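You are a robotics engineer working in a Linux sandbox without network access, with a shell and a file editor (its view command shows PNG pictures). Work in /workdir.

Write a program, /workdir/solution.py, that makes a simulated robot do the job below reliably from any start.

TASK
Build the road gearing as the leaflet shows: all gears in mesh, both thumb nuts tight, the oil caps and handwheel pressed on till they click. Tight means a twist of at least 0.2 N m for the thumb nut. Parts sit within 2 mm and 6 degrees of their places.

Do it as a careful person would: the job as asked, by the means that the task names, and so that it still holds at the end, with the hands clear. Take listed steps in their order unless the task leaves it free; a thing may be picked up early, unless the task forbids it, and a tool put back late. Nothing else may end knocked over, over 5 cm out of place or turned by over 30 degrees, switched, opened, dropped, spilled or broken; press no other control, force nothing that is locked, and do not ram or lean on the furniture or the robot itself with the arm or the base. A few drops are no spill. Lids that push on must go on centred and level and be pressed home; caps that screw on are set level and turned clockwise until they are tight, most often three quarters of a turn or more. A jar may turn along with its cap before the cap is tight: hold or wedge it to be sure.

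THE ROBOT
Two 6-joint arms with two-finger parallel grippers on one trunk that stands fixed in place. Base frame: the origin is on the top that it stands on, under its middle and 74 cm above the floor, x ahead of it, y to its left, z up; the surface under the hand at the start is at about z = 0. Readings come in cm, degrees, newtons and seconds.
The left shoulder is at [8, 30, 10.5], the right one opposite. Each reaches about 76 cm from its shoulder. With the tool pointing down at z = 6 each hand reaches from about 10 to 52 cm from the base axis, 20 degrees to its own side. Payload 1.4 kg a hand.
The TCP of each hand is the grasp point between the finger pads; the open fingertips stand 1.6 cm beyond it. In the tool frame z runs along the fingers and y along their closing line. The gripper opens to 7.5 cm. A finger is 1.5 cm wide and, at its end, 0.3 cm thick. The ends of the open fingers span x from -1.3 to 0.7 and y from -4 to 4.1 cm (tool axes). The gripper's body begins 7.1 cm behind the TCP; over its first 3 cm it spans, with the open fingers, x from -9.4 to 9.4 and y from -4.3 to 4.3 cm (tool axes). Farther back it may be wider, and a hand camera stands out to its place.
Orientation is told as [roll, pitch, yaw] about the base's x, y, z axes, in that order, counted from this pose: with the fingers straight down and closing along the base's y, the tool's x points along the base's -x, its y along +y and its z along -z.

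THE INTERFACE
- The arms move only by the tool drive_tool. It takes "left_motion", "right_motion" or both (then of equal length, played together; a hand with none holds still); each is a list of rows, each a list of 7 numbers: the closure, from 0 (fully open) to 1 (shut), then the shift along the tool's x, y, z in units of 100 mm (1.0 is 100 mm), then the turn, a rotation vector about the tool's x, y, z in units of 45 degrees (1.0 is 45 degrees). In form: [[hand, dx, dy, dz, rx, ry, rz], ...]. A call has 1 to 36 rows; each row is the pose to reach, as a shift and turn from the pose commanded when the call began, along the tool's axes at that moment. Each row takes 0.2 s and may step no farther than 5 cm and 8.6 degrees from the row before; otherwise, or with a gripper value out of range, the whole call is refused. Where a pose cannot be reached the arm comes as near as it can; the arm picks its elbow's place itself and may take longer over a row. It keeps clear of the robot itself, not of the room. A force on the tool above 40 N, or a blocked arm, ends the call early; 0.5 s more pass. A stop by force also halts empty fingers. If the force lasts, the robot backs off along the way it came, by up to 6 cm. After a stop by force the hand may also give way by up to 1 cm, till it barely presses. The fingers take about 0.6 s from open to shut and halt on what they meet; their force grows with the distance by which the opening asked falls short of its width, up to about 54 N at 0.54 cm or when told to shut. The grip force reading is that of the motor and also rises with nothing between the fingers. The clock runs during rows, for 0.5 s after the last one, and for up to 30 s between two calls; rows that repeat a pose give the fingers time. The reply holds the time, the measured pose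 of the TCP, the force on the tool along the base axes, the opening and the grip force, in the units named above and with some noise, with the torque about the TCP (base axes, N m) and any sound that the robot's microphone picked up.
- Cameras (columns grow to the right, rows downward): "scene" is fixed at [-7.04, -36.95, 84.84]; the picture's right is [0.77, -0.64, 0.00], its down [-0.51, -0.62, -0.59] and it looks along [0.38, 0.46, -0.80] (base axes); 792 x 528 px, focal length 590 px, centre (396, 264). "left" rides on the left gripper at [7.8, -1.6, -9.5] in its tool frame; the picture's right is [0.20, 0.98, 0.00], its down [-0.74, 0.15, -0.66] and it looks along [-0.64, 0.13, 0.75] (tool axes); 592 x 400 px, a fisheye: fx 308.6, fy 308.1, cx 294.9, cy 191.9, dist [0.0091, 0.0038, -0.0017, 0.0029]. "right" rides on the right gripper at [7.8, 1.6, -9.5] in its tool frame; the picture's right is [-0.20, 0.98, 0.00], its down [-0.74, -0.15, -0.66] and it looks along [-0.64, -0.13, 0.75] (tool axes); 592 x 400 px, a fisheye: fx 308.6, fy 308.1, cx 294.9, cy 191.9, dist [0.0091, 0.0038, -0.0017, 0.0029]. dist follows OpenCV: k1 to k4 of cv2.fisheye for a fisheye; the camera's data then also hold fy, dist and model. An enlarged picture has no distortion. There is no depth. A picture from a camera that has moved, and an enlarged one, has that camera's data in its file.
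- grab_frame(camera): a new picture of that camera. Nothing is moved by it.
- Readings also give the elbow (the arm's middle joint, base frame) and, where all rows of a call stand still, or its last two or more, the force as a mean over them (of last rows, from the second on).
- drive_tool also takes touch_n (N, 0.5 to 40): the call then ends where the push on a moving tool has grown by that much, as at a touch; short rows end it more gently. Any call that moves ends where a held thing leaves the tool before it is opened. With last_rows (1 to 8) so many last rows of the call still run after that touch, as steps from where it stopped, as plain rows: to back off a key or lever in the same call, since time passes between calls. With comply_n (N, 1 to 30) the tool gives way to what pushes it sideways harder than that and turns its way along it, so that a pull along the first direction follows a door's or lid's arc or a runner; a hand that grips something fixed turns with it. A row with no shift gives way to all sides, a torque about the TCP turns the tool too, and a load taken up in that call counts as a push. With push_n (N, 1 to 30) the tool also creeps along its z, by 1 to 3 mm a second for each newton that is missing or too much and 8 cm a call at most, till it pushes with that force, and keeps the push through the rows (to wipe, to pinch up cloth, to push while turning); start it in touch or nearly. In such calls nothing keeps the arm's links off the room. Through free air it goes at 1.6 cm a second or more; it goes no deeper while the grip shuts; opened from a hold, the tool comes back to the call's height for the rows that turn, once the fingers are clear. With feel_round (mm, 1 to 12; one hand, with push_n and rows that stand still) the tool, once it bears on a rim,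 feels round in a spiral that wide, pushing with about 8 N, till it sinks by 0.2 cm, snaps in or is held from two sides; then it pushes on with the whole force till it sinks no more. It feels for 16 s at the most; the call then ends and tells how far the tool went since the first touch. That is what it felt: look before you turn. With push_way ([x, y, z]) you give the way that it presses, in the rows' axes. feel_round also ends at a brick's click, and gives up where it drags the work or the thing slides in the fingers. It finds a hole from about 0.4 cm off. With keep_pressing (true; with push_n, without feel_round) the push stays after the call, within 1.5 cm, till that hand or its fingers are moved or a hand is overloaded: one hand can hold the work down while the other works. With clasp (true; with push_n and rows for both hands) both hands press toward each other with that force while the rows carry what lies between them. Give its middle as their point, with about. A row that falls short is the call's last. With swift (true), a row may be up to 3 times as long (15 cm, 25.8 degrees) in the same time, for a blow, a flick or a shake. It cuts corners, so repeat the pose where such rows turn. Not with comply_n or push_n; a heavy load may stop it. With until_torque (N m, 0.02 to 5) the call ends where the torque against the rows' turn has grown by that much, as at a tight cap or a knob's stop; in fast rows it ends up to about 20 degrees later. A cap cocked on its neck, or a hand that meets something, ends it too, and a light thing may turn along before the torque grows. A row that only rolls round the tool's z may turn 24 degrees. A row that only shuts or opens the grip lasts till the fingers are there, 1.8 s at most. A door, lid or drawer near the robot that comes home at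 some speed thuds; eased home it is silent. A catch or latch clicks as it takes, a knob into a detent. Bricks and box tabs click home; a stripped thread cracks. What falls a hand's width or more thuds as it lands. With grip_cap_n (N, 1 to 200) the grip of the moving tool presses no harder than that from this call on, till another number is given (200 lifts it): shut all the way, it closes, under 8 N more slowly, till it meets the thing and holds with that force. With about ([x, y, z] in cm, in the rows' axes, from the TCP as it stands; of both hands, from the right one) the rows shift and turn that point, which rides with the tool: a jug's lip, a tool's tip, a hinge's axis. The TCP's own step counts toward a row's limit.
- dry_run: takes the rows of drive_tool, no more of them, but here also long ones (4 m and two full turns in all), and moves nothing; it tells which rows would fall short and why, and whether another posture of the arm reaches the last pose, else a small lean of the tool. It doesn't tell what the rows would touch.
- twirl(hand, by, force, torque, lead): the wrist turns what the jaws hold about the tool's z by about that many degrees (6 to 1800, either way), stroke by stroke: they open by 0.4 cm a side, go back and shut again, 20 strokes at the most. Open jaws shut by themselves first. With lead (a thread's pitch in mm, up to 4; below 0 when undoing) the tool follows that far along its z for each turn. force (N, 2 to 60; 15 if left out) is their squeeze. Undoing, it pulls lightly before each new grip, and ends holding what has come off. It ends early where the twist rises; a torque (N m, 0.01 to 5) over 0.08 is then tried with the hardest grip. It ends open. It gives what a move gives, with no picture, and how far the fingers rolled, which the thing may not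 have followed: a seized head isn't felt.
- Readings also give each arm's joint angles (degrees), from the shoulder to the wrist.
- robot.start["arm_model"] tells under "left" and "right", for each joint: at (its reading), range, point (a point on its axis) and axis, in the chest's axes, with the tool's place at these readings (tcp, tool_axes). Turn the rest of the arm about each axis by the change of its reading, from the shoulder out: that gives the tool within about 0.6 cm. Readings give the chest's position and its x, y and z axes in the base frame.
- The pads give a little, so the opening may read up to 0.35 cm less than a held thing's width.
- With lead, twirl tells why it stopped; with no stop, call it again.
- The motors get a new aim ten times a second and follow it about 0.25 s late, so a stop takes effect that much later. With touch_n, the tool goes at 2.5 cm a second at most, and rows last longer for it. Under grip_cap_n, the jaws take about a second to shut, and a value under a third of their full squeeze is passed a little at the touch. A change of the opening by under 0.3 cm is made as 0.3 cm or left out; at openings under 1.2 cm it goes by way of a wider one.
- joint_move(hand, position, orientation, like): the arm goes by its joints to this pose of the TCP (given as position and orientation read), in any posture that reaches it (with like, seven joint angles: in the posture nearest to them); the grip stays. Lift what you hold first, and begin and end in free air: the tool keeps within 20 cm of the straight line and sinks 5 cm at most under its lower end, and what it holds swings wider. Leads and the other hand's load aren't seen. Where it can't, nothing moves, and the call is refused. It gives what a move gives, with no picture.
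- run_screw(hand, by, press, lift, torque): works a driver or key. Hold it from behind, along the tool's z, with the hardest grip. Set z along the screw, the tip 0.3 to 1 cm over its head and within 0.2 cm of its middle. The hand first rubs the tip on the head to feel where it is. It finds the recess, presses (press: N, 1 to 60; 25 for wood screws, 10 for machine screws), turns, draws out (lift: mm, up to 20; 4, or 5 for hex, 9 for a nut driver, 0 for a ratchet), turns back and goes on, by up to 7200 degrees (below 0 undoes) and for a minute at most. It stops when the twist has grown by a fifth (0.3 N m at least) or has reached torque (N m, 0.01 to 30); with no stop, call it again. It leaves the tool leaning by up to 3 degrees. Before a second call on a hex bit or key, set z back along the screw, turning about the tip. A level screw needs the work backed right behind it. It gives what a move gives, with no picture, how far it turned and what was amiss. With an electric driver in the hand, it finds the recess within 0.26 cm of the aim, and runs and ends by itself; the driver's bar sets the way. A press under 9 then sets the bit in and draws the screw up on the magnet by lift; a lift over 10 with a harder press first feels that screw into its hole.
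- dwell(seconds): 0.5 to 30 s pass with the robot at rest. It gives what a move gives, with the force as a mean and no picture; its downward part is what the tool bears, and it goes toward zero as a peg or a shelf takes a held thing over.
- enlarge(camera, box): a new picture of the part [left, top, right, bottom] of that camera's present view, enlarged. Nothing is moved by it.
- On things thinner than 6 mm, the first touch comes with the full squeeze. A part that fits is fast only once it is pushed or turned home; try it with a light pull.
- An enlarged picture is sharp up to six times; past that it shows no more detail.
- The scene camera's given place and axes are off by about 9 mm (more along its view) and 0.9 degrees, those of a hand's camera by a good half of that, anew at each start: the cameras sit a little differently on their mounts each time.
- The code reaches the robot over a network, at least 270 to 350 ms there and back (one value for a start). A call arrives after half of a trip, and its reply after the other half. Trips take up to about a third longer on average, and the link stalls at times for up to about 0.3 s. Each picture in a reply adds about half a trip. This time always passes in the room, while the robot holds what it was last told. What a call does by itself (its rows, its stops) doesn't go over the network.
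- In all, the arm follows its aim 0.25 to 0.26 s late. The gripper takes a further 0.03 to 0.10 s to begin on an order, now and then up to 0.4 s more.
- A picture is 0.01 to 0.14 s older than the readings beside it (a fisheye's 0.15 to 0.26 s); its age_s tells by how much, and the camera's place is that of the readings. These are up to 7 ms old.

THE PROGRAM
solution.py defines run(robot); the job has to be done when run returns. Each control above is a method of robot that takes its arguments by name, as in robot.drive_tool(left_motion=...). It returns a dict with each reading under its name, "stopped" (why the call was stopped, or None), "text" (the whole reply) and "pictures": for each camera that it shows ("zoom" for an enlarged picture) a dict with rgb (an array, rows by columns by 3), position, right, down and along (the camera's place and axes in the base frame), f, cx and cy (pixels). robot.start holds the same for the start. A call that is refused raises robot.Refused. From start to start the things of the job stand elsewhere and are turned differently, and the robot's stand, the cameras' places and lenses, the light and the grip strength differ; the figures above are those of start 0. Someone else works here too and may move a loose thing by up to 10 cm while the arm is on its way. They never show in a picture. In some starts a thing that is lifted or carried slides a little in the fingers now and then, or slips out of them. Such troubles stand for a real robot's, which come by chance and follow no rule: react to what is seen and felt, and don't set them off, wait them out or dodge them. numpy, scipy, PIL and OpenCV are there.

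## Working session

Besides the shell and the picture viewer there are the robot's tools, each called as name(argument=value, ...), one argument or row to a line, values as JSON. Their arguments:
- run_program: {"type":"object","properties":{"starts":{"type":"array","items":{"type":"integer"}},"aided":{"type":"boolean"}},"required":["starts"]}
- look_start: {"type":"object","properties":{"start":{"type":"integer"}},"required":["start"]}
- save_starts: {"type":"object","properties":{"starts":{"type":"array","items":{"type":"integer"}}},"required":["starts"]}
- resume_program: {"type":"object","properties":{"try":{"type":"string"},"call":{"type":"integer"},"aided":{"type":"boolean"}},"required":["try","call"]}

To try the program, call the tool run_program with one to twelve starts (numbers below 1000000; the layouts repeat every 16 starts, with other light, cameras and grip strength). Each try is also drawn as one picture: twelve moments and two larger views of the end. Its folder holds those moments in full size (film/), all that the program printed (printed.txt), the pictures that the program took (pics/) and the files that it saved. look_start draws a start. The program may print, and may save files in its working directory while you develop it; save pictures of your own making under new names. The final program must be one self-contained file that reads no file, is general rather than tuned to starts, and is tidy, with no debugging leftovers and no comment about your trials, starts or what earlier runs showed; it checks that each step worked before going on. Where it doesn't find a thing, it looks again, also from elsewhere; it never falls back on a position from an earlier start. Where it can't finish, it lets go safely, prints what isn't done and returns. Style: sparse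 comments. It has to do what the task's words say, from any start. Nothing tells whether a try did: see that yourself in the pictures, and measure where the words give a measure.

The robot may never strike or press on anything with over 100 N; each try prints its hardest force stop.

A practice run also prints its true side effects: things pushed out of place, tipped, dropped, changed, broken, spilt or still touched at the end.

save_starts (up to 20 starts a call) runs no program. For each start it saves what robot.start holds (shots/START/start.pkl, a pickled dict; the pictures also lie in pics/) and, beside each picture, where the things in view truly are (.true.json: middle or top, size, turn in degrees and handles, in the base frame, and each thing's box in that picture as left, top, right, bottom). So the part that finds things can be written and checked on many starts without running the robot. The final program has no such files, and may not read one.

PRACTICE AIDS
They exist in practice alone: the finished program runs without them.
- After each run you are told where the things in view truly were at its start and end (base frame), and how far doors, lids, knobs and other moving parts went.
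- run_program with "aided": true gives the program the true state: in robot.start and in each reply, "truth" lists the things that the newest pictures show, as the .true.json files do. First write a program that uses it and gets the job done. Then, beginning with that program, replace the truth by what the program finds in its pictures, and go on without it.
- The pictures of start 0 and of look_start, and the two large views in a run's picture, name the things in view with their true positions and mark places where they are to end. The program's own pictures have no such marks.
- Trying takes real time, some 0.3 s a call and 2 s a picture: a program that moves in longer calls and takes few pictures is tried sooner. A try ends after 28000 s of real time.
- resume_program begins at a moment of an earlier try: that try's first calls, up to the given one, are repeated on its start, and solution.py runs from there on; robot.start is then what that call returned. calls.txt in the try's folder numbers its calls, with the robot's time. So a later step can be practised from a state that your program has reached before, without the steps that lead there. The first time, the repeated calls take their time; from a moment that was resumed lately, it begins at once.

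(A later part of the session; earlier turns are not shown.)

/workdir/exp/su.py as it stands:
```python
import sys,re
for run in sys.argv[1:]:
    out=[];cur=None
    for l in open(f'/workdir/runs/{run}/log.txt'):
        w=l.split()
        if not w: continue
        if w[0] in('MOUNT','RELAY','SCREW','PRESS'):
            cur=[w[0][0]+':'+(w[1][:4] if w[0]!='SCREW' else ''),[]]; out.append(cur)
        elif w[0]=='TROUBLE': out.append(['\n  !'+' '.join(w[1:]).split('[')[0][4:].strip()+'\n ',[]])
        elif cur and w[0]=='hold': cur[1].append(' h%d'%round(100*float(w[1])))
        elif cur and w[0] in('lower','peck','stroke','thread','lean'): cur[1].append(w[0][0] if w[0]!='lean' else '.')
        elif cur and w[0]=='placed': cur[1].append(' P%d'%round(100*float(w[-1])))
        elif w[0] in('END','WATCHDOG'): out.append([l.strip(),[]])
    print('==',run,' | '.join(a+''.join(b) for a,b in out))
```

run_program(
  starts=[248,249,250,251,252,253,254,255],
)

```text
start 248: the program ran to its end; ended at 2059 s after 955 calls; force stops 0; side effects: none; picture: runs/043_start248/film.png
truly, at the start (base frame, cm): stub axle middle [34.5, -11.8, 3.7], turned -90.0 degrees; stub axle middle [34.5, -16.0, 3.7], turned -90.0 degrees; stub axle middle [34.5, -20.2, 3.7], turned -90.0 degrees; pinion shaft middle [9.0, 3.7, 4.1], turned 133.0 degrees; short spacer middle [52.0, -14.7, 0.5], turned 30.0 degrees; tall spacer middle [26.9, 35.5, 1.0], turned 177.0 degrees; double gear middle [7.8, 13.9, 1.6], turned 30.0 degrees; double gear middle [40.3, 44.6, 1.6], turned 87.0 degrees; final drive gear middle [38.8, 29.5, 1.1], turned 163.0 degrees; bearing bridge middle [36.5, 9.4, 1.9], turned -90.0 degrees; pillar middle [28.5, -12.5, 4.6],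 turned -90.0 degrees; pillar middle [28.5, -19.5, 4.6], turned -90.0 degrees; thumb nut middle [27.2, 30.3, 0.7], turned -69.0 degrees; thumb nut middle [47.6, -26.4, 0.7], turned 16.0 degrees; oil cap middle [33.4, -8.7, 0.9], turned -126.0 degrees; oil cap middle [43.1, -28.3, 0.9], turned -74.0 degrees
truly, at the end (base frame, cm): pinion shaft middle [25.5, 17.7, 6.2], turned -146.0 degrees; double gear middle [25.5, 7.4, 6.2], turned -90.0 degrees; double gear middle [25.5, 12.6, 5.2], turned -1.0 degrees; final drive gear middle [25.5, 2.3, 6.7], turned 51.0 degrees; bearing bridge middle [25.5, 9.4, 8.5], turned -90.0 degrees; pillar middle [25.5, 22.0, 5.2], turned -30.0 degrees; pillar middle [25.6, -3.2, 5.2], turned 61.0 degrees; thumb nut middle [25.5, 22.0, 9.3], turned -13.0 degrees; thumb nut middle [25.5, -3.2, 9.3], turned -125.0 degrees; oil cap middle [25.5, 2.3, 9.7], turned 55.0 degrees; oil cap middle [25.5, 12.6, 9.7], turned -48.0 degrees; oil cap middle [25.5, 7.4, 9.7], turned -150.0 degrees; handwheel middle [25.5, 17.7, 10.1], turned 47.0 degrees; flywheel middle [26.5, 63.6, 6.1], turned 90.0 degrees; spoke middle [22.6, -60.0, 1.8], turned -90.0 degrees; spoke middle [19.0, -60.0, 1.8], turned -90.0 degrees

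start 249: the program ran to its end; ended at 2376 s after 1067 calls; force stops 0; side effects: none; picture: runs/043_start249/film.png
truly, at the start (base frame, cm): stub axle middle [34.5, -21.8, 3.7], turned -90.0 degrees; stub axle middle [34.5, -26.0, 3.7], turned -90.0 degrees; stub axle middle [34.5, -30.2, 3.7], turned -90.0 degrees; pinion shaft middle [29.8, -42.8, 4.1], turned 137.0 degrees; short spacer middle [45.6, 24.8, 0.5], turned -69.0 degrees; tall spacer middle [45.9, 1.4, 1.0], turned -157.0 degrees; double gear middle [14.3, 20.7, 1.6], turned 107.0 degrees; double gear middle [23.4, 35.3, 1.6], turned -6.0 degrees; final drive gear middle [37.6, 21.6, 1.1], turned -118.0 degrees; bearing bridge middle [36.5, -0.6, 1.9], turned -90.0 degrees; pillar middle [28.5, -22.5, 4.6], turned -90.0 degrees; pillar middle [28.5, -29.5, 4.6], turned -90.0 degrees; thumb nut middle [44.8, -4.1, 0.7], turned -60.0 degrees; thumb nut middle [14.3, -4.1, 0.7], turned -71.0 degrees; oil cap middle [41.2, -10.7, 0.9], turned -170.0 degrees; oil cap middle [18.7, -12.5, 0.9], turned -4.0 degrees
truly, at the end (base frame, cm): stub axle middle [34.5, -21.8, 3.7], turned -90.0 degrees; stub axle middle [25.5, -2.5, 5.3], turned 30.0 degrees; pinion shaft middle [25.5, 7.7, 6.2], turned -44.0 degrees; short spacer middle [45.6, 24.8, 0.5], turned -69.0 degrees; tall spacer middle [45.9, 1.4, 1.0], turned -157.0 degrees; double gear middle [14.3, 20.7, 1.6], turned 107.0 degrees; double gear middle [23.4, 35.3, 1.6], turned -6.0 degrees; final drive gear middle [37.6, 21.6, 1.1], turned -118.0 degrees; bearing bridge middle [36.5, -0.6, 1.9], turned -90.0 degrees; pillar middle [28.5, -22.5, 4.6], turned -90.0 degrees; pillar middle [28.5, -29.5, 4.6],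 turned -90.0 degrees; thumb nut middle [44.8, -4.1, 0.7], turned -60.0 degrees; thumb nut middle [14.3, -4.1, 0.7], turned -71.0 degrees; oil cap middle [41.2, -10.7, 0.9], turned -170.0 degrees; oil cap middle [18.7, -12.5, 0.9], turned -4.0 degrees; oil cap middle [20.4, -34.0, 0.9], turned 97.0 degrees
Stopped, as the stub axle is not to be found. Not done: stub axle, short spacer, tall spacer, double gear, double gear, final drive gear, pillar, pillar, bearing bridge, thumb nut, thumb nut, handwheel, oil cap, oil cap, oil cap

start 250: the program ran to its end; ended at 2002 s after 939 calls; force stops 0; side effects: none; picture: runs/043_start250/film.png
truly, at the start (base frame, cm): stub axle middle [34.5, -11.8, 3.7], turned -90.0 degrees; stub axle middle [34.5, -16.0, 3.7], turned -90.0 degrees; stub axle middle [34.5, -20.2, 3.7], turned -90.0 degrees; pinion shaft middle [11.3, 5.8, 4.1], turned -82.0 degrees; short spacer middle [42.9, 7.8, 0.5], turned 126.0 degrees; tall spacer middle [38.4, -8.1, 1.0], turned -52.0 degrees; double gear middle [34.3, 37.8, 1.6], turned 131.0 degrees; double gear middle [10.2, 15.2, 1.6], turned 111.0 degrees; final drive gear middle [44.2, 26.1, 1.1], turned -83.0 degrees; bearing bridge middle [44.9, 6.1, 1.2], turned -96.0 degrees; pillar middle [28.5, -12.5, 4.6], turned -90.0 degrees; pillar middle [28.5, -19.5, 4.6], turned -90.0 degrees; thumb nut middle [17.0, -3.3, 0.7], turned -110.0 degrees; thumb nut middle [54.2, -17.7, 0.7], turned -78.0 degrees; oil cap middle [13.2, -17.4, 0.9], turned 102.0 degrees; oil cap middle [34.1, -7.0, 0.9], turned -79.0 degrees
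truly, at the end (base frame, cm): pinion shaft middle [25.5, 17.7, 6.2], turned -106.0 degrees; double gear middle [25.4, 12.6, 5.2], turned 45.0 degrees; double gear middle [25.4, 7.4, 6.2], turned -8.0 degrees; final drive gear middle [25.4, 2.3, 6.7], turned -164.0 degrees; bearing bridge middle [25.5, 9.4, 8.5], turned -90.0 degrees; pillar middle [25.5, 22.0, 5.2], turned -31.0 degrees; pillar middle [25.5, -3.2, 5.2], turned 61.0 degrees; thumb nut middle [25.5, 22.0, 9.3], turned 88.0 degrees; thumb nut middle [25.5, -3.2, 9.3], turned -135.0 degrees; oil cap middle [25.5, 7.4, 9.7], turned -27.0 degrees; oil cap middle [25.5, 12.6, 9.7], turned -29.0 degrees; oil cap middle [25.5, 2.3, 9.7], turned 55.0 degrees; handwheel middle [25.5, 17.7, 10.1], turned 18.0 degrees; flywheel middle [26.5, 63.6, 6.1], turned 90.0 degrees; spoke middle [22.6, -60.0, 1.8], turned -90.0 degrees; end cap middle [39.5, 64.8, 4.4], turned 90.0 degrees

start 251: the program ran to its end; ended at 2094 s after 985 calls; force stops 0; side effects: none; picture: runs/043_start251/film.png
truly, at the start (base frame, cm): stub axle middle [34.5, -21.8, 3.7], turned -90.0 degrees; stub axle middle [34.5, -26.0, 3.7], turned -90.0 degrees; stub axle middle [34.5, -30.2, 3.7], turned -90.0 degrees; pinion shaft middle [6.9, -9.7, 1.4], turned -165.0 degrees; short spacer middle [36.3, 19.2, 0.5], turned 66.0 degrees; tall spacer middle [41.0, 7.4, 1.0], turned -87.0 degrees; double gear middle [4.6, 12.9, 1.6], turned -138.0 degrees; double gear middle [42.1, 30.9, 1.6], turned 50.0 degrees; final drive gear middle [11.1, -4.8, 1.1], turned 121.0 degrees; bearing bridge middle [34.6, -3.4, 1.5], turned 96.0 degrees; pillar middle [28.5, -22.5, 4.6], turned -90.0 degrees; pillar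 middle [28.5, -29.5, 4.6], turned -90.0 degrees; thumb nut middle [15.7, -19.3, 0.7], turned 106.0 degrees; thumb nut middle [9.8, -13.5, 0.7], turned 106.0 degrees; oil cap middle [14.0, -32.7, 0.9], turned 132.0 degrees; oil cap middle [47.9, -23.7, 0.9], turned -91.0 degrees
truly, at the end (base frame, cm): pinion shaft middle [25.5, 7.7, 6.2], turned 149.0 degrees; double gear middle [25.5, -2.6, 6.2], turned -88.0 degrees; double gear middle [25.4, 2.6, 5.2], turned 25.0 degrees; final drive gear middle [25.5, -7.7, 6.7], turned 89.0 degrees; bearing bridge middle [25.5, -0.6, 8.5], turned -90.0 degrees; pillar middle [25.5, -13.2, 5.2], turned 60.0 degrees; thumb nut middle [25.5, -13.2, 9.3], turned 37.0 degrees; thumb nut middle [25.5, 12.0, 9.3], turned 179.0 degrees; oil cap middle [25.5, -7.7, 9.7], turned 101.0 degrees; oil cap middle [25.5, -2.5, 9.7], turned 4.0 degrees; oil cap middle [25.5, 2.6, 9.7], turned -45.0 degrees; handwheel middle [25.5, 7.7, 10.1], turned -57.0 degrees; flywheel middle [26.5, 53.6, 6.1], turned 90.0 degrees; end cap middle [39.5, 54.8, 4.4], turned 90.0 degrees; spoke middle [22.6, -70.0, 1.8], turned -90.0 degrees; spoke middle [19.0, -70.0, 1.8], turned -90.0 degrees

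start 252: the program ran to its end; ended at 1875 s after 902 calls; force stops 0; side effects: none; picture: runs/043_start252/film.png
truly, at the start (base frame, cm): stub axle middle [34.5, -11.8, 3.7], turned -90.0 degrees; stub axle middle [34.5, -16.0, 3.7], turned -90.0 degrees; stub axle middle [34.5, -20.2, 3.7], turned -90.0 degrees; pinion shaft middle [34.3, -28.8, 4.1], turned 60.0 degrees; short spacer middle [31.7, 28.8, 0.5], turned 62.0 degrees; tall spacer middle [35.4, 38.6, 1.0], turned 11.0 degrees; double gear middle [20.1, 34.1, 1.6], turned -162.0 degrees; double gear middle [7.4, 13.8, 1.6], turned -140.0 degrees; final drive gear middle [41.7, 27.9, 1.1], turned 126.0 degrees; bearing bridge middle [41.0, 5.3, 0.7], turned 91.0 degrees; pillar middle [28.5, -12.5, 4.6], turned -90.0 degrees; pillar middle [28.5, -19.5, 4.6], turned -90.0 degrees; thumb nut middle [53.8, -16.2, 0.7], turned -89.0 degrees; thumb nut middle [10.4, -6.3, 0.7], turned -70.0 degrees; oil cap middle [40.5, -25.4, 0.9], turned 39.0 degrees; oil cap middle [49.8, -16.7, 0.9], turned -100.0 degrees
truly, at the end (base frame, cm): pinion shaft middle [25.5, 17.7, 6.2], turned -149.0 degrees; double gear middle [25.5, 12.5, 5.2], turned 51.0 degrees; double gear middle [25.5, 7.5, 6.2], turned 107.0 degrees; final drive gear middle [25.5, 2.3, 6.7], turned 45.0 degrees; bearing bridge middle [25.5, 9.4, 8.5], turned -90.0 degrees; pillar middle [25.5, 22.0, 5.2], turned -32.0 degrees; pillar middle [25.5, -3.2, 5.2], turned 60.0 degrees; thumb nut middle [25.5, -3.2, 9.3], turned 21.0 degrees; thumb nut middle [25.5, 22.0, 9.3], turned 15.0 degrees; oil cap middle [25.5, 12.6, 9.7], turned -45.0 degrees; oil cap middle [25.5, 2.3, 9.7], turned 34.0 degrees;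 oil cap middle [25.5, 7.4, 9.7], turned 168.0 degrees; handwheel middle [25.5, 17.7, 10.1], turned -120.0 degrees; flywheel middle [26.5, 63.6, 6.1], turned 90.0 degrees; spoke middle [22.6, -60.0, 1.8], turned -90.0 degrees; spoke middle [19.0, -60.0, 1.8], turned -90.0 degrees

start 253: the program ran to its end; ended at 2412 s after 1160 calls; force stops 0; side effects: none; picture: runs/043_start253/film.png
truly, at the start (base frame, cm): stub axle middle [34.5, -11.8, 3.7], turned -90.0 degrees; stub axle middle [34.5, -16.0, 3.7], turned -90.0 degrees; stub axle middle [34.5, -20.2, 3.7], turned -90.0 degrees; pinion shaft middle [30.1, -29.7, 4.1], turned -37.0 degrees; short spacer middle [41.3, 10.0, 0.5], turned 51.0 degrees; tall spacer middle [25.9, 32.3, 1.0], turned -5.0 degrees; double gear middle [23.7, 45.5, 1.6], turned -13.0 degrees; double gear middle [32.8, 35.1, 1.6], turned 170.0 degrees; final drive gear middle [43.9, 20.0, 1.1], turned -17.0 degrees; bearing bridge middle [36.5, 9.4, 1.9], turned -90.0 degrees; pillar middle [28.5, -12.5, 4.6], turned -90.0 degrees; pillar middle [28.5, -19.5, 4.6], turned -90.0 degrees; thumb nut middle [46.5, 5.1, 0.7], turned 152.0 degrees; thumb nut middle [17.0, -16.0, 0.7], turned 1.0 degrees; oil cap middle [18.3, -20.1, 0.8], turned 12.0 degrees; oil cap middle [16.1, -22.0, 0.9], turned -77.0 degrees
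truly, at the end (base frame, cm): pinion shaft middle [25.5, 17.7, 6.2], turned -31.0 degrees; double gear middle [25.5, 7.5, 6.2], turned 178.0 degrees; double gear middle [25.5, 12.5, 5.2], turned 64.0 degrees; final drive gear middle [25.5, 2.3, 6.7], turned 131.0 degrees; bearing bridge middle [25.5, 9.4, 8.5], turned -90.0 degrees; pillar middle [25.5, 22.0, 5.2], turned -105.0 degrees; pillar middle [25.5, -3.2, 5.2], turned 61.0 degrees; thumb nut middle [25.5, 22.0, 9.3], turned 172.0 degrees; thumb nut middle [25.5, -3.2, 9.3], turned 162.0 degrees; oil cap middle [25.5, 7.5, 9.7], turned 78.0 degrees; oil cap middle [25.5, 12.6, 9.7], turned -8.0 degrees; oil cap middle [25.5, 2.3, 9.7], turned -123.0 degrees; handwheel middle [25.5, 17.7, 10.1], turned -148.0 degrees; flywheel middle [26.5, 63.6, 6.1], turned 90.0 degrees; end cap middle [39.5, 64.8, 4.4], turned 90.0 degrees; spoke middle [22.6, -60.0, 1.8], turned -90.0 degrees

start 254: the program ran to its end; ended at 2217 s after 1099 calls; force stops 0; side effects: none; picture: runs/043_start254/film.png
truly, at the start (base frame, cm): stub axle middle [34.5, -21.8, 3.7], turned -90.0 degrees; stub axle middle [34.5, -26.0, 3.7], turned -90.0 degrees; stub axle middle [34.5, -30.2, 3.7], turned -90.0 degrees; pinion shaft middle [11.9, -3.2, 1.3], turned 76.0 degrees; short spacer middle [28.9, -18.7, 0.5], turned -123.0 degrees; tall spacer middle [43.4, -16.2, 1.0], turned -41.0 degrees; double gear middle [24.0, 25.0, 1.6], turned 39.0 degrees; double gear middle [14.5, 8.3, 1.6], turned 19.0 degrees; final drive gear middle [43.9, 9.6, 1.1], turned -92.0 degrees; bearing bridge middle [36.5, -0.6, 1.9], turned -90.0 degrees; pillar middle [28.5, -22.5, 4.6], turned -90.0 degrees;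 pillar middle [28.5, -29.5, 4.6], turned -90.0 degrees; thumb nut middle [43.7, 25.8, 0.7], turned 177.0 degrees; thumb nut middle [57.0, -24.7, 0.7], turned 164.0 degrees; oil cap middle [30.4, -37.6, 0.9], turned 157.0 degrees; oil cap middle [18.4, -32.3, 0.9], turned 13.0 degrees
truly, at the end (base frame, cm): stub axle middle [25.5, -7.7, 5.3], turned -13.0 degrees; pinion shaft middle [25.5, 7.7, 6.2], turned -119.0 degrees; double gear middle [25.6, -2.6, 6.2], turned 48.0 degrees; double gear middle [25.6, 2.6, 5.2], turned 38.0 degrees; final drive gear middle [25.5, -7.6, 6.7], turned -98.0 degrees; bearing bridge middle [25.5, -0.6, 8.5], turned -90.0 degrees; pillar middle [25.5, -13.2, 5.2], turned -14.0 degrees; pillar middle [25.5, 12.0, 5.2], turned 61.0 degrees; thumb nut middle [25.5, 12.0, 9.3], turned -138.0 degrees; thumb nut middle [25.5, -13.2, 9.3], turned 169.0 degrees; oil cap middle [25.5, 2.6, 9.7], turned -34.0 degrees; oil cap middle [25.5, -7.7, 9.7], turned 140.0 degrees; oil cap middle [25.5, -2.5, 9.7], turned -30.0 degrees; handwheel middle [25.5, 7.7, 10.1], turned 33.0 degrees; flywheel middle [26.5, 53.6, 6.1], turned 90.0 degrees; spoke middle [22.6, -70.0, 1.8], turned -90.0 degrees

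start 255: the program ran to its end; ended at 2258 s after 1030 calls; force stops 0; side effects: none; picture: runs/043_start255/film.png
truly, at the start (base frame, cm): stub axle middle [34.5, -21.8, 3.7], turned -90.0 degrees; stub axle middle [34.5, -26.0, 3.7], turned -90.0 degrees; stub axle middle [34.5, -30.2, 3.7], turned -90.0 degrees; pinion shaft middle [30.6, -19.8, 3.0], turned -44.0 degrees; short spacer middle [42.4, 17.5, 0.5], turned 134.0 degrees; tall spacer middle [43.8, 2.7, 1.0], turned -146.0 degrees; double gear middle [2.5, 10.9, 1.6], turned 85.0 degrees; double gear middle [32.7, 24.5, 1.6], turned 157.0 degrees; final drive gear middle [43.5, 32.9, 1.1], turned 3.0 degrees; bearing bridge middle [33.6, 1.9, 1.4], turned 96.0 degrees; pillar middle [28.5, -22.5, 4.6], turned -90.0 degrees; pillar middle [28.5, -29.5, 4.6], turned -90.0 degrees; thumb nut middle [44.6, -12.1, 0.7], turned 76.0 degrees; thumb nut middle [4.3, -15.9, 0.7], turned 92.0 degrees; oil cap middle [16.3, -6.1, 0.9], turned 63.0 degrees; oil cap middle [13.9, -9.7, 0.9], turned -167.0 degrees
truly, at the end (base frame, cm): pinion shaft middle [25.5, 7.7, 6.2], turned -165.0 degrees; double gear middle [25.5, -2.6, 6.2], turned 177.0 degrees; double gear middle [25.5, 2.5, 5.2], turned 95.0 degrees; final drive gear middle [25.5, -7.7, 6.7], turned -24.0 degrees; bearing bridge middle [25.5, -0.6, 8.5], turned -90.0 degrees; pillar middle [25.5, 12.0, 5.2], turned -75.0 degrees; pillar middle [25.5, -13.2, 5.2], turned 61.0 degrees; thumb nut middle [25.5, 12.0, 9.3], turned -156.0 degrees; thumb nut middle [25.5, -13.2, 9.3], turned -3.0 degrees; oil cap middle [25.5, -2.5, 9.7], turned -12.0 degrees; oil cap middle [25.5, -7.7, 9.7], turned 33.0 degrees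; oil cap middle [25.5, 2.6, 9.7], turned -10.0 degrees; handwheel middle [25.5, 7.7, 10.1], turned 20.0 degrees; flywheel middle [26.5, 53.6, 6.1], turned 90.0 degrees; end cap middle [39.5, 54.8, 4.4], turned 90.0 degrees; spoke middle [22.6, -70.0, 1.8], turned -90.0 degrees
```

```bash
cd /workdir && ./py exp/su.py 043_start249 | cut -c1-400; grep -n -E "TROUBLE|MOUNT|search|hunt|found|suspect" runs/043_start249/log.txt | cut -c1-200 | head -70
```

```text
== 043_start249 M:pini h63l h64 P65 | M:stub h60l h60 P62 | M:stub h64l h62 P66 | M:stub | 
  !stub axle is not where it was
  | 
  !stub axle is not where it was
  | 
  !stub axle is not to be found
  | 
  !stub axle is not to be found
  | 
  !stub axle is not to be found
  | 
  !stub axle is not to be found
  | END NOT DONE t 2376.2 calls 1067
46:  found bearing bridge [11.57, -0.84, 0.47] 1.05
47:  found None [11.88, -1.12, 0.0] 0.55
53:  found thumb nut [-11.2, -3.63, 0.71] 1.16
54:  found None [-10.75, -4.5, 0.0] 0.55
61:  found oil cap [-6.81, -11.98, 0.86] 0.89
62:  found None [-6.38, -12.75, 0.0] 0.55
68:  found oil cap [15.7, -10.2, 0.85] 0.96
69:  found None [16.25, -11.0, 0.0] 0.55
76:  found thumb nut [19.22, -3.54, 0.71] 1.18
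77:  found None [20.0, -4.38, 0.0] 0.55
84:  found tall spacer [20.33, 1.92, 1.0] 1.09
85:  found None [21.12, 1.12, 0.0] 0.55
88:  found final drive gear [12.02, 22.03, 1.1] 1.0
89:  found None [12.38, 21.62, 0.0] 0.55
95:  found short spacer [20.03, 25.24, 0.5] 0.98
96:  found None [20.5, 24.88, 0.0] 0.55
102:  found oil cap [-5.09, -33.43, 0.86] 0.88
103:  found None [-4.62, -34.38, 0.0] 0.55
105:  found handwheel [14.19, -27.88, 2.92] 1.04
106:  found None [16.0, -31.12, 0.0] 0.55
111:  found None [-0.12, 35.62, 0.0] 0.55
118:  found None [6.0, -45.62, 0.0] 0.55
119:  found None [8.38, -50.75, 0.0] 0.55
126:  found None [4.38, 51.88, 0.0] 0.55
127:  found None [-12.5, 18.25, 0.0] 0.55
130:  found double gear [-2.11, 35.66, 1.52] 1.03
131:  found None [-1.75, 35.5, 0.0] 0.55
138:  found None [6.0, -45.62, 0.0] 0.55
139:  found None [8.25, -50.75, 0.0] 0.55
146:  found None [4.38, 51.88, 0.0] 0.55
151:  found double gear [-11.52, 21.54, 1.65] 0.99
152:  found None [-11.38, 21.75, 0.0] 0.55
153:  found None [31.88, 30.5, 0.0] 0.55
156:  found None [2.12, 31.88, 0.0] 0.55
160:  found None [-26.38, 25.38, 0.0] 0.55
161:  found None [-4.25, -36.75, 0.0] 0.55
162:  found None [6.0, -45.75, 0.0] 0.55
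169:  found None [-1.5, -46.5, 0.0] 0.55
172:  found None [-23.12, 25.25, 0.0] 0.55
179:  found None [-13.62, 49.62, 0.0] 0.55
187:  found None [-12.88, -3.0, 0.0] 0.55
194:  found short spacer [-7.65, -11.9, 0.51] 0.65
195:  found None [-8.25, -11.0, 0.0] 0.55
196:  found None [-23.5, -36.62, 0.0] 0.55
199:  found None [-23.12, 28.25, 0.0] 0.55
204:  found None [0.5, -1.75, 0.0] 0.55
205:  found None [-23.12, 24.5, 0.0] 0.55
206:  found None [-23.12, 36.38, 0.0] 0.55
209:  found None [-16.12, 18.0, 0.0] 0.55
222:  found None [-3.12, -23.25, 0.0] 0.55
223:  found None [24.0, -11.12, 0.0] 0.55
224:  found None [24.0, -14.62, 0.0] 0.55
225:  found None [-23.25, -23.0, 0.0] 0.55
232:  found None [-23.0, 26.38, 0.0] 0.55
241:  found None [6.0, -45.62, 0.0] 0.55
242:  found None [8.38, -50.75, 0.0] 0.55
249:  found None [4.38, 51.88, 0.0] 0.55
259:   #154 hunt
260:   #155 hunt
261:   #156 hunt
272:   #160 hunt
273:   #161 hunt
274:   #162 hunt
285:   #166 hunt
286:   #167 hunt
287:   #168 hunt
288:EXAMINE pinion shaft [5.73, -45.04, 0.55] found 1.13 [4.09, -42.56, 4.08] tilt 0.0 True
289:MOUNT pinion shaft 8.14 right cost 0.39 from [4.09, -42.56, 4.08] to [0.0, 8.14, 2.06] slant [12.0, 12.0] t 380.3
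312:MOUNT stub axle 3.04 right cost 0.06 from [9.03, -29.62, 3.65] to [0.0, 3.04, 2.0] slant [6.0, 6.0] t 437.6
335:MOUNT stub axle -2.05 right cost 0.0 from [9.03, -25.42, 3.65] to [0.0, -2.05, 2.0] slant [0.0, 0.0] t 485.6
```

View /workdir/runs/043_start249/film.png

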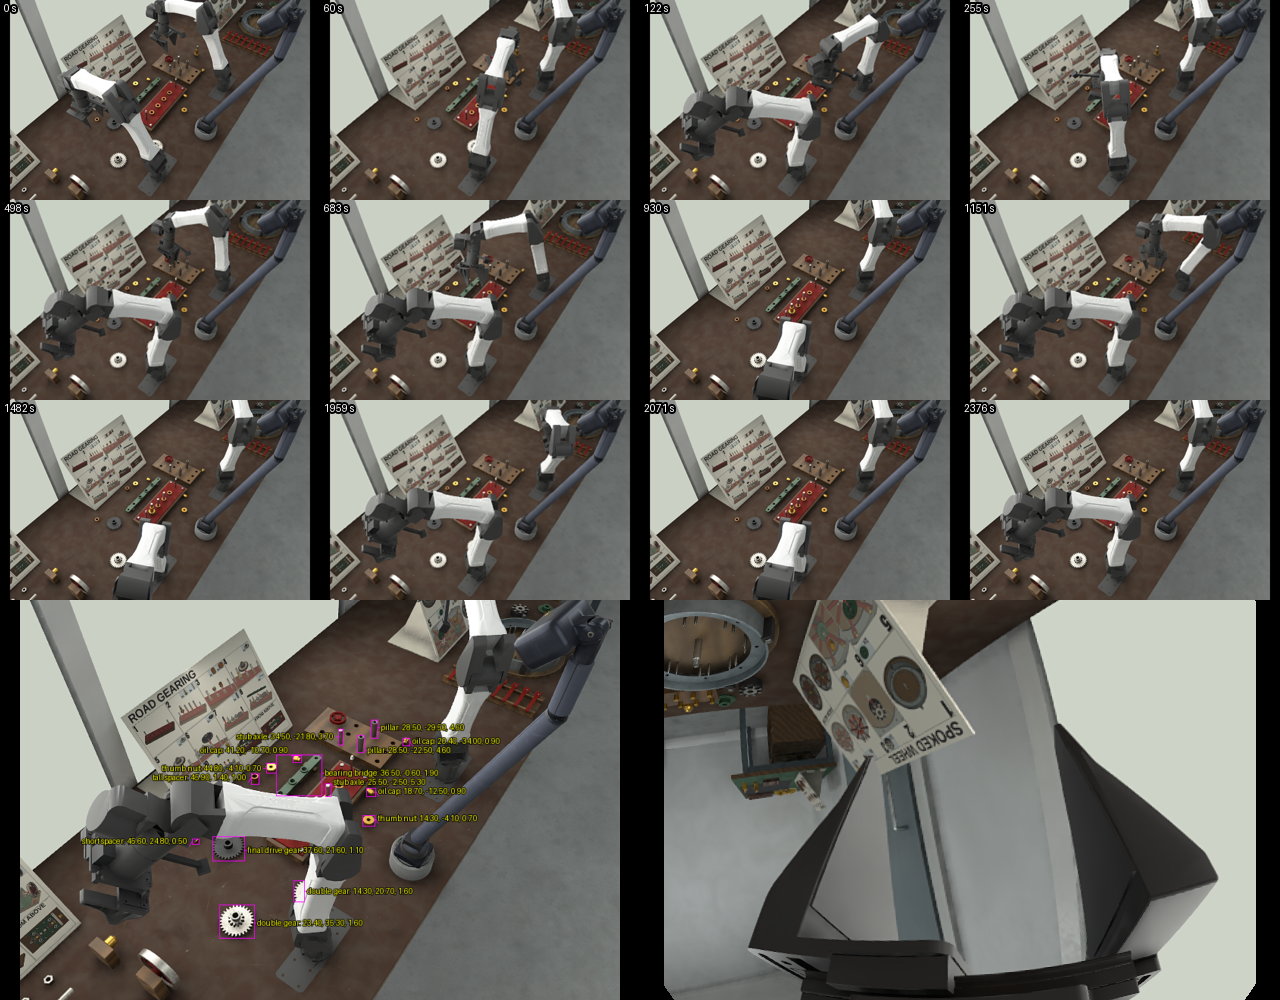

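```bash
cd /workdir && sed -n 335,420p runs/043_start249/log.txt | cut -c1-220; grep -n -E "EXAMINE|TROUBLE" runs/043_start249/log.txt | cut -c1-200 | head -50
```

```text
MOUNT stub axle -2.05 right cost 0.0 from [9.03, -25.42, 3.65] to [0.0, -2.05, 2.0] slant [0.0, 0.0] t 485.6
   #183 look
  look [0.63] [-0.31, -0.32, -0.45]
  descent [0.09, 0.1, -0.02] F [0.5, 0.4, 0.2]
  gap 1.1 of 1.2 force 26.1 [0.8, -0.6, 0.3]
  bed 145 0.95
  sight [-0.03, -0.01, -0.04] [0.26, 0.36, 0.22]
   #184 sight
   #185 hold
  hold 0.64 foot [0.11, 0.04, -0.02] turn [-0.28, 0.72, 0.0]
  bed 142 0.94
  sight [-0.03, 0.0, -0.07] [0.34, 0.36, 0.06]
   #186 sight
  at [[-0.08, -0.03, 0.17]]
  lower [-0.03, 0.12, -0.02] F [0.9, 1.0, 2.4] M [0.01, 0.03, -0.07]
   #187 hold
  hold 0.62 foot [0.01, 0.0, 0.0] turn [0.03, 0.09, 0.0]
  bed 164 0.76
  sight [-0.09, 0.01, -0.05] [0.29, 0.3, 0.04]
   #188 sight
   #189 placed
  placed [0.01, 0.03, 0.01] tilt 0.27 0.66
CHECKPOINT 3 call 256 t 529.3 real 461
MOUNT stub axle -7.15 right cost 0.0 from [9.03, -21.22, 3.65] to [0.0, -7.15, 2.0] slant [0.0, 0.0] t 529.3
  aslant 0.59 2.25
   #190 look
  look [0.43] [-0.24, -0.31, -0.25]
  bed 0 0.0
  sight [0.0, 0.0, 0.0] [0.0, 0.0, 0.0]
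   #191 sight
  bed 0 0.0
  sight [0.0, 0.0, 0.0] [0.0, 0.0, 0.0]
   #192 sight
  bed 111 0.96
  sight [0.17, 0.23, -0.04] [-0.24, 0.51, -0.02]
   #193 sight
   #194 hunt
   #195 hunt
   #196 hunt
EXAMINE stub axle [8.79, -21.53, 3.4] nothing 0.44
   #197 explore
    guess oil cap  0.2 0.24
    guess short spacer lies 0.14 0.18
    guess oil cap lies 0.18 0.33
    guess short spacer  0.18 0.31
  found None [10.38, -20.62, 0.0] 0.55
  found None [-23.12, -23.12, 0.0] 0.55
  bed 71 0.89
  sight [0.15, 0.08, -0.09] [0.01, 0.14, 0.18]
   #202 sight
  bed 0 0.0
  sight [0.0, 0.0, 0.0] [0.0, 0.0, 0.0]
   #203 sight
  bed 0 0.0
  sight [0.0, 0.0, 0.0] [0.0, 0.0, 0.0]
   #204 sight
   #205 hunt
   #206 hunt
   #207 hunt
EXAMINE stub axle [8.79, -21.53, 2.56] nothing 0.4
  bed 0 0.0
  sight [0.0, 0.0, 0.0] [0.0, 0.0, 0.0]
   #208 sight
  bed 0 0.0
  sight [0.0, 0.0, 0.0] [0.0, 0.0, 0.0]
   #209 sight
  bed 49 0.92
  sight [0.31, 0.12, 0.03] [-0.16, 0.45, -0.19]
   #210 sight
   #211 hunt
   #212 hunt
   #213 hunt
EXAMINE stub axle [-22.57, -23.12, 0.49] nothing 0.56
  found None [12.75, -27.38, 0.0] 0.55
    guess pinion shaft lies 0.19 0.39
    guess pinion shaft lies 0.16 0.37
    guess stub axle lies 0.28 0.29
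    guess pinion shaft  0.09 0.25
    guess tall spacer lies 0.12 0.21
    guess tall spacer  0.15 0.33
  found None [4.38, 51.88, 0.0] 0.55
  bed 0 0.0
  sight [0.0, 0.0, 0.0] [0.0, 0.0, 0.0]
   #220 sight
  bed 0 0.0
  sight [0.0, 0.0, 0.0] [0.0, 0.0, 0.0]
262:EXAMINE pinion shaft [20.03, 25.24, 0.5] nothing -0.08
275:EXAMINE pinion shaft [-7.65, -11.9, 0.51] nothing 0.01
288:EXAMINE pinion shaft [5.73, -45.04, 0.55] found 1.13 [4.09, -42.56, 4.08] tilt 0.0 True
374:EXAMINE stub axle [8.79, -21.53, 3.4] nothing 0.44
394:EXAMINE stub axle [8.79, -21.53, 2.56] nothing 0.4
407:EXAMINE stub axle [-22.57, -23.12, 0.49] nothing 0.56
428:EXAMINE stub axle [11.55, -25.4, 2.2] nothing 0.24
441:EXAMINE stub axle [0.0, -10.0, 3.17] nothing 0.16
454:EXAMINE stub axle [0.0, 0.0, 3.17] nothing 0.22
467:EXAMINE stub axle [0.0, 10.0, 4.97] nothing 0.28
480:EXAMINE stub axle [4.12, 51.97, 0.55] nothing 0.23
499:EXAMINE stub axle [7.23, -38.3, 0.58] nothing -0.09
529:EXAMINE stub axle [14.35, -43.8, 0.6] nothing -0.07
542:EXAMINE stub axle [-23.87, -46.0, 0.6] nothing -0.12
583:TROUBLE the stub axle is not where it was  ['advance:2719', 'inspect:2101', 'recheck:2081']
611:EXAMINE stub axle [22.91, -13.12, 0.45] nothing 0.45
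639:EXAMINE stub axle [5.2, -20.7, 2.49] nothing 0.42
666:EXAMINE stub axle [-9.32, -49.22, 0.49] nothing -0.11
701:EXAMINE stub axle [-22.53, 23.86, 0.5] nothing 0.55
721:EXAMINE stub axle [32.42, 51.75, 0.58] nothing 0.39
753:EXAMINE stub axle [-23.12, -36.08, 0.67] nothing 0.63
766:EXAMINE stub axle [-3.67, -23.79, 2.54] nothing 0.2
770:TROUBLE the stub axle is not where it was  ['advance:2719', 'inspect:2101', 'recheck:2081']
839:EXAMINE stub axle [2.74, -28.82, 7.76] nothing 0.16
852:EXAMINE stub axle [3.24, -22.07, 7.76] nothing 0.08
868:EXAMINE stub axle [29.6, -39.95, 0.49] nothing -0.14
885:EXAMINE stub axle [29.67, 34.47, 0.49] nothing -0.06
933:EXAMINE stub axle [-17.82, 15.16, 0.5] nothing 0.05
946:EXAMINE stub axle [9.49, 6.1, 0.5] nothing 0.21
947:TROUBLE the stub axle is not to be found  ['advance:2714']
980:EXAMINE stub axle [-26.68, -42.01, 0.59] nothing 0.58
993:EXAMINE stub axle [20.23, -45.44, 0.59] nothing -0.14
1013:EXAMINE stub axle [-2.5, 36.45, 3.6] nothing 0.22
1026:EXAMINE stub axle [21.64, 29.55, 0.5] nothing -0.02
1043:EXAMINE stub axle [-26.35, 15.96, 0.5] nothing 0.18
1069:EXAMINE stub axle [21.85, 4.93, 0.5] nothing 0.52
1089:EXAMINE stub axle [26.56, -20.48, 4.32] nothing 0.66
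1113:EXAMINE stub axle [11.38, -28.53, 4.09] nothing 0.01
1126:EXAMINE stub axle [-16.01, 9.29, 0.5] nothing 0.26
1140:TROUBLE the stub axle is not to be found  ['advance:2714']
1185:EXAMINE stub axle [1.88, -26.21, 2.48] nothing 0.1
1198:EXAMINE stub axle [4.69, -30.37, 2.48] nothing 0.1
1219:EXAMINE stub axle [-24.08, -51.58, 0.49] nothing -0.09
1251:TROUBLE the stub axle is not to be found  ['advance:2714']
1296:EXAMINE stub axle [-9.8, 38.45, 0.49] nothing 0.03
1314:EXAMINE stub axle [-2.63, -33.57, 0.49] nothing 0.37
1331:EXAMINE stub axle [-27.17, -27.64, 0.5] nothing 0.15
1348:EXAMINE stub axle [-26.9, 44.96, 0.5] nothing 0.13
1375:EXAMINE stub axle [33.85, -30.82, 0.5] nothing -0.12
1396:EXAMINE stub axle [-14.95, 0.09, 0.49] nothing 0.08
```

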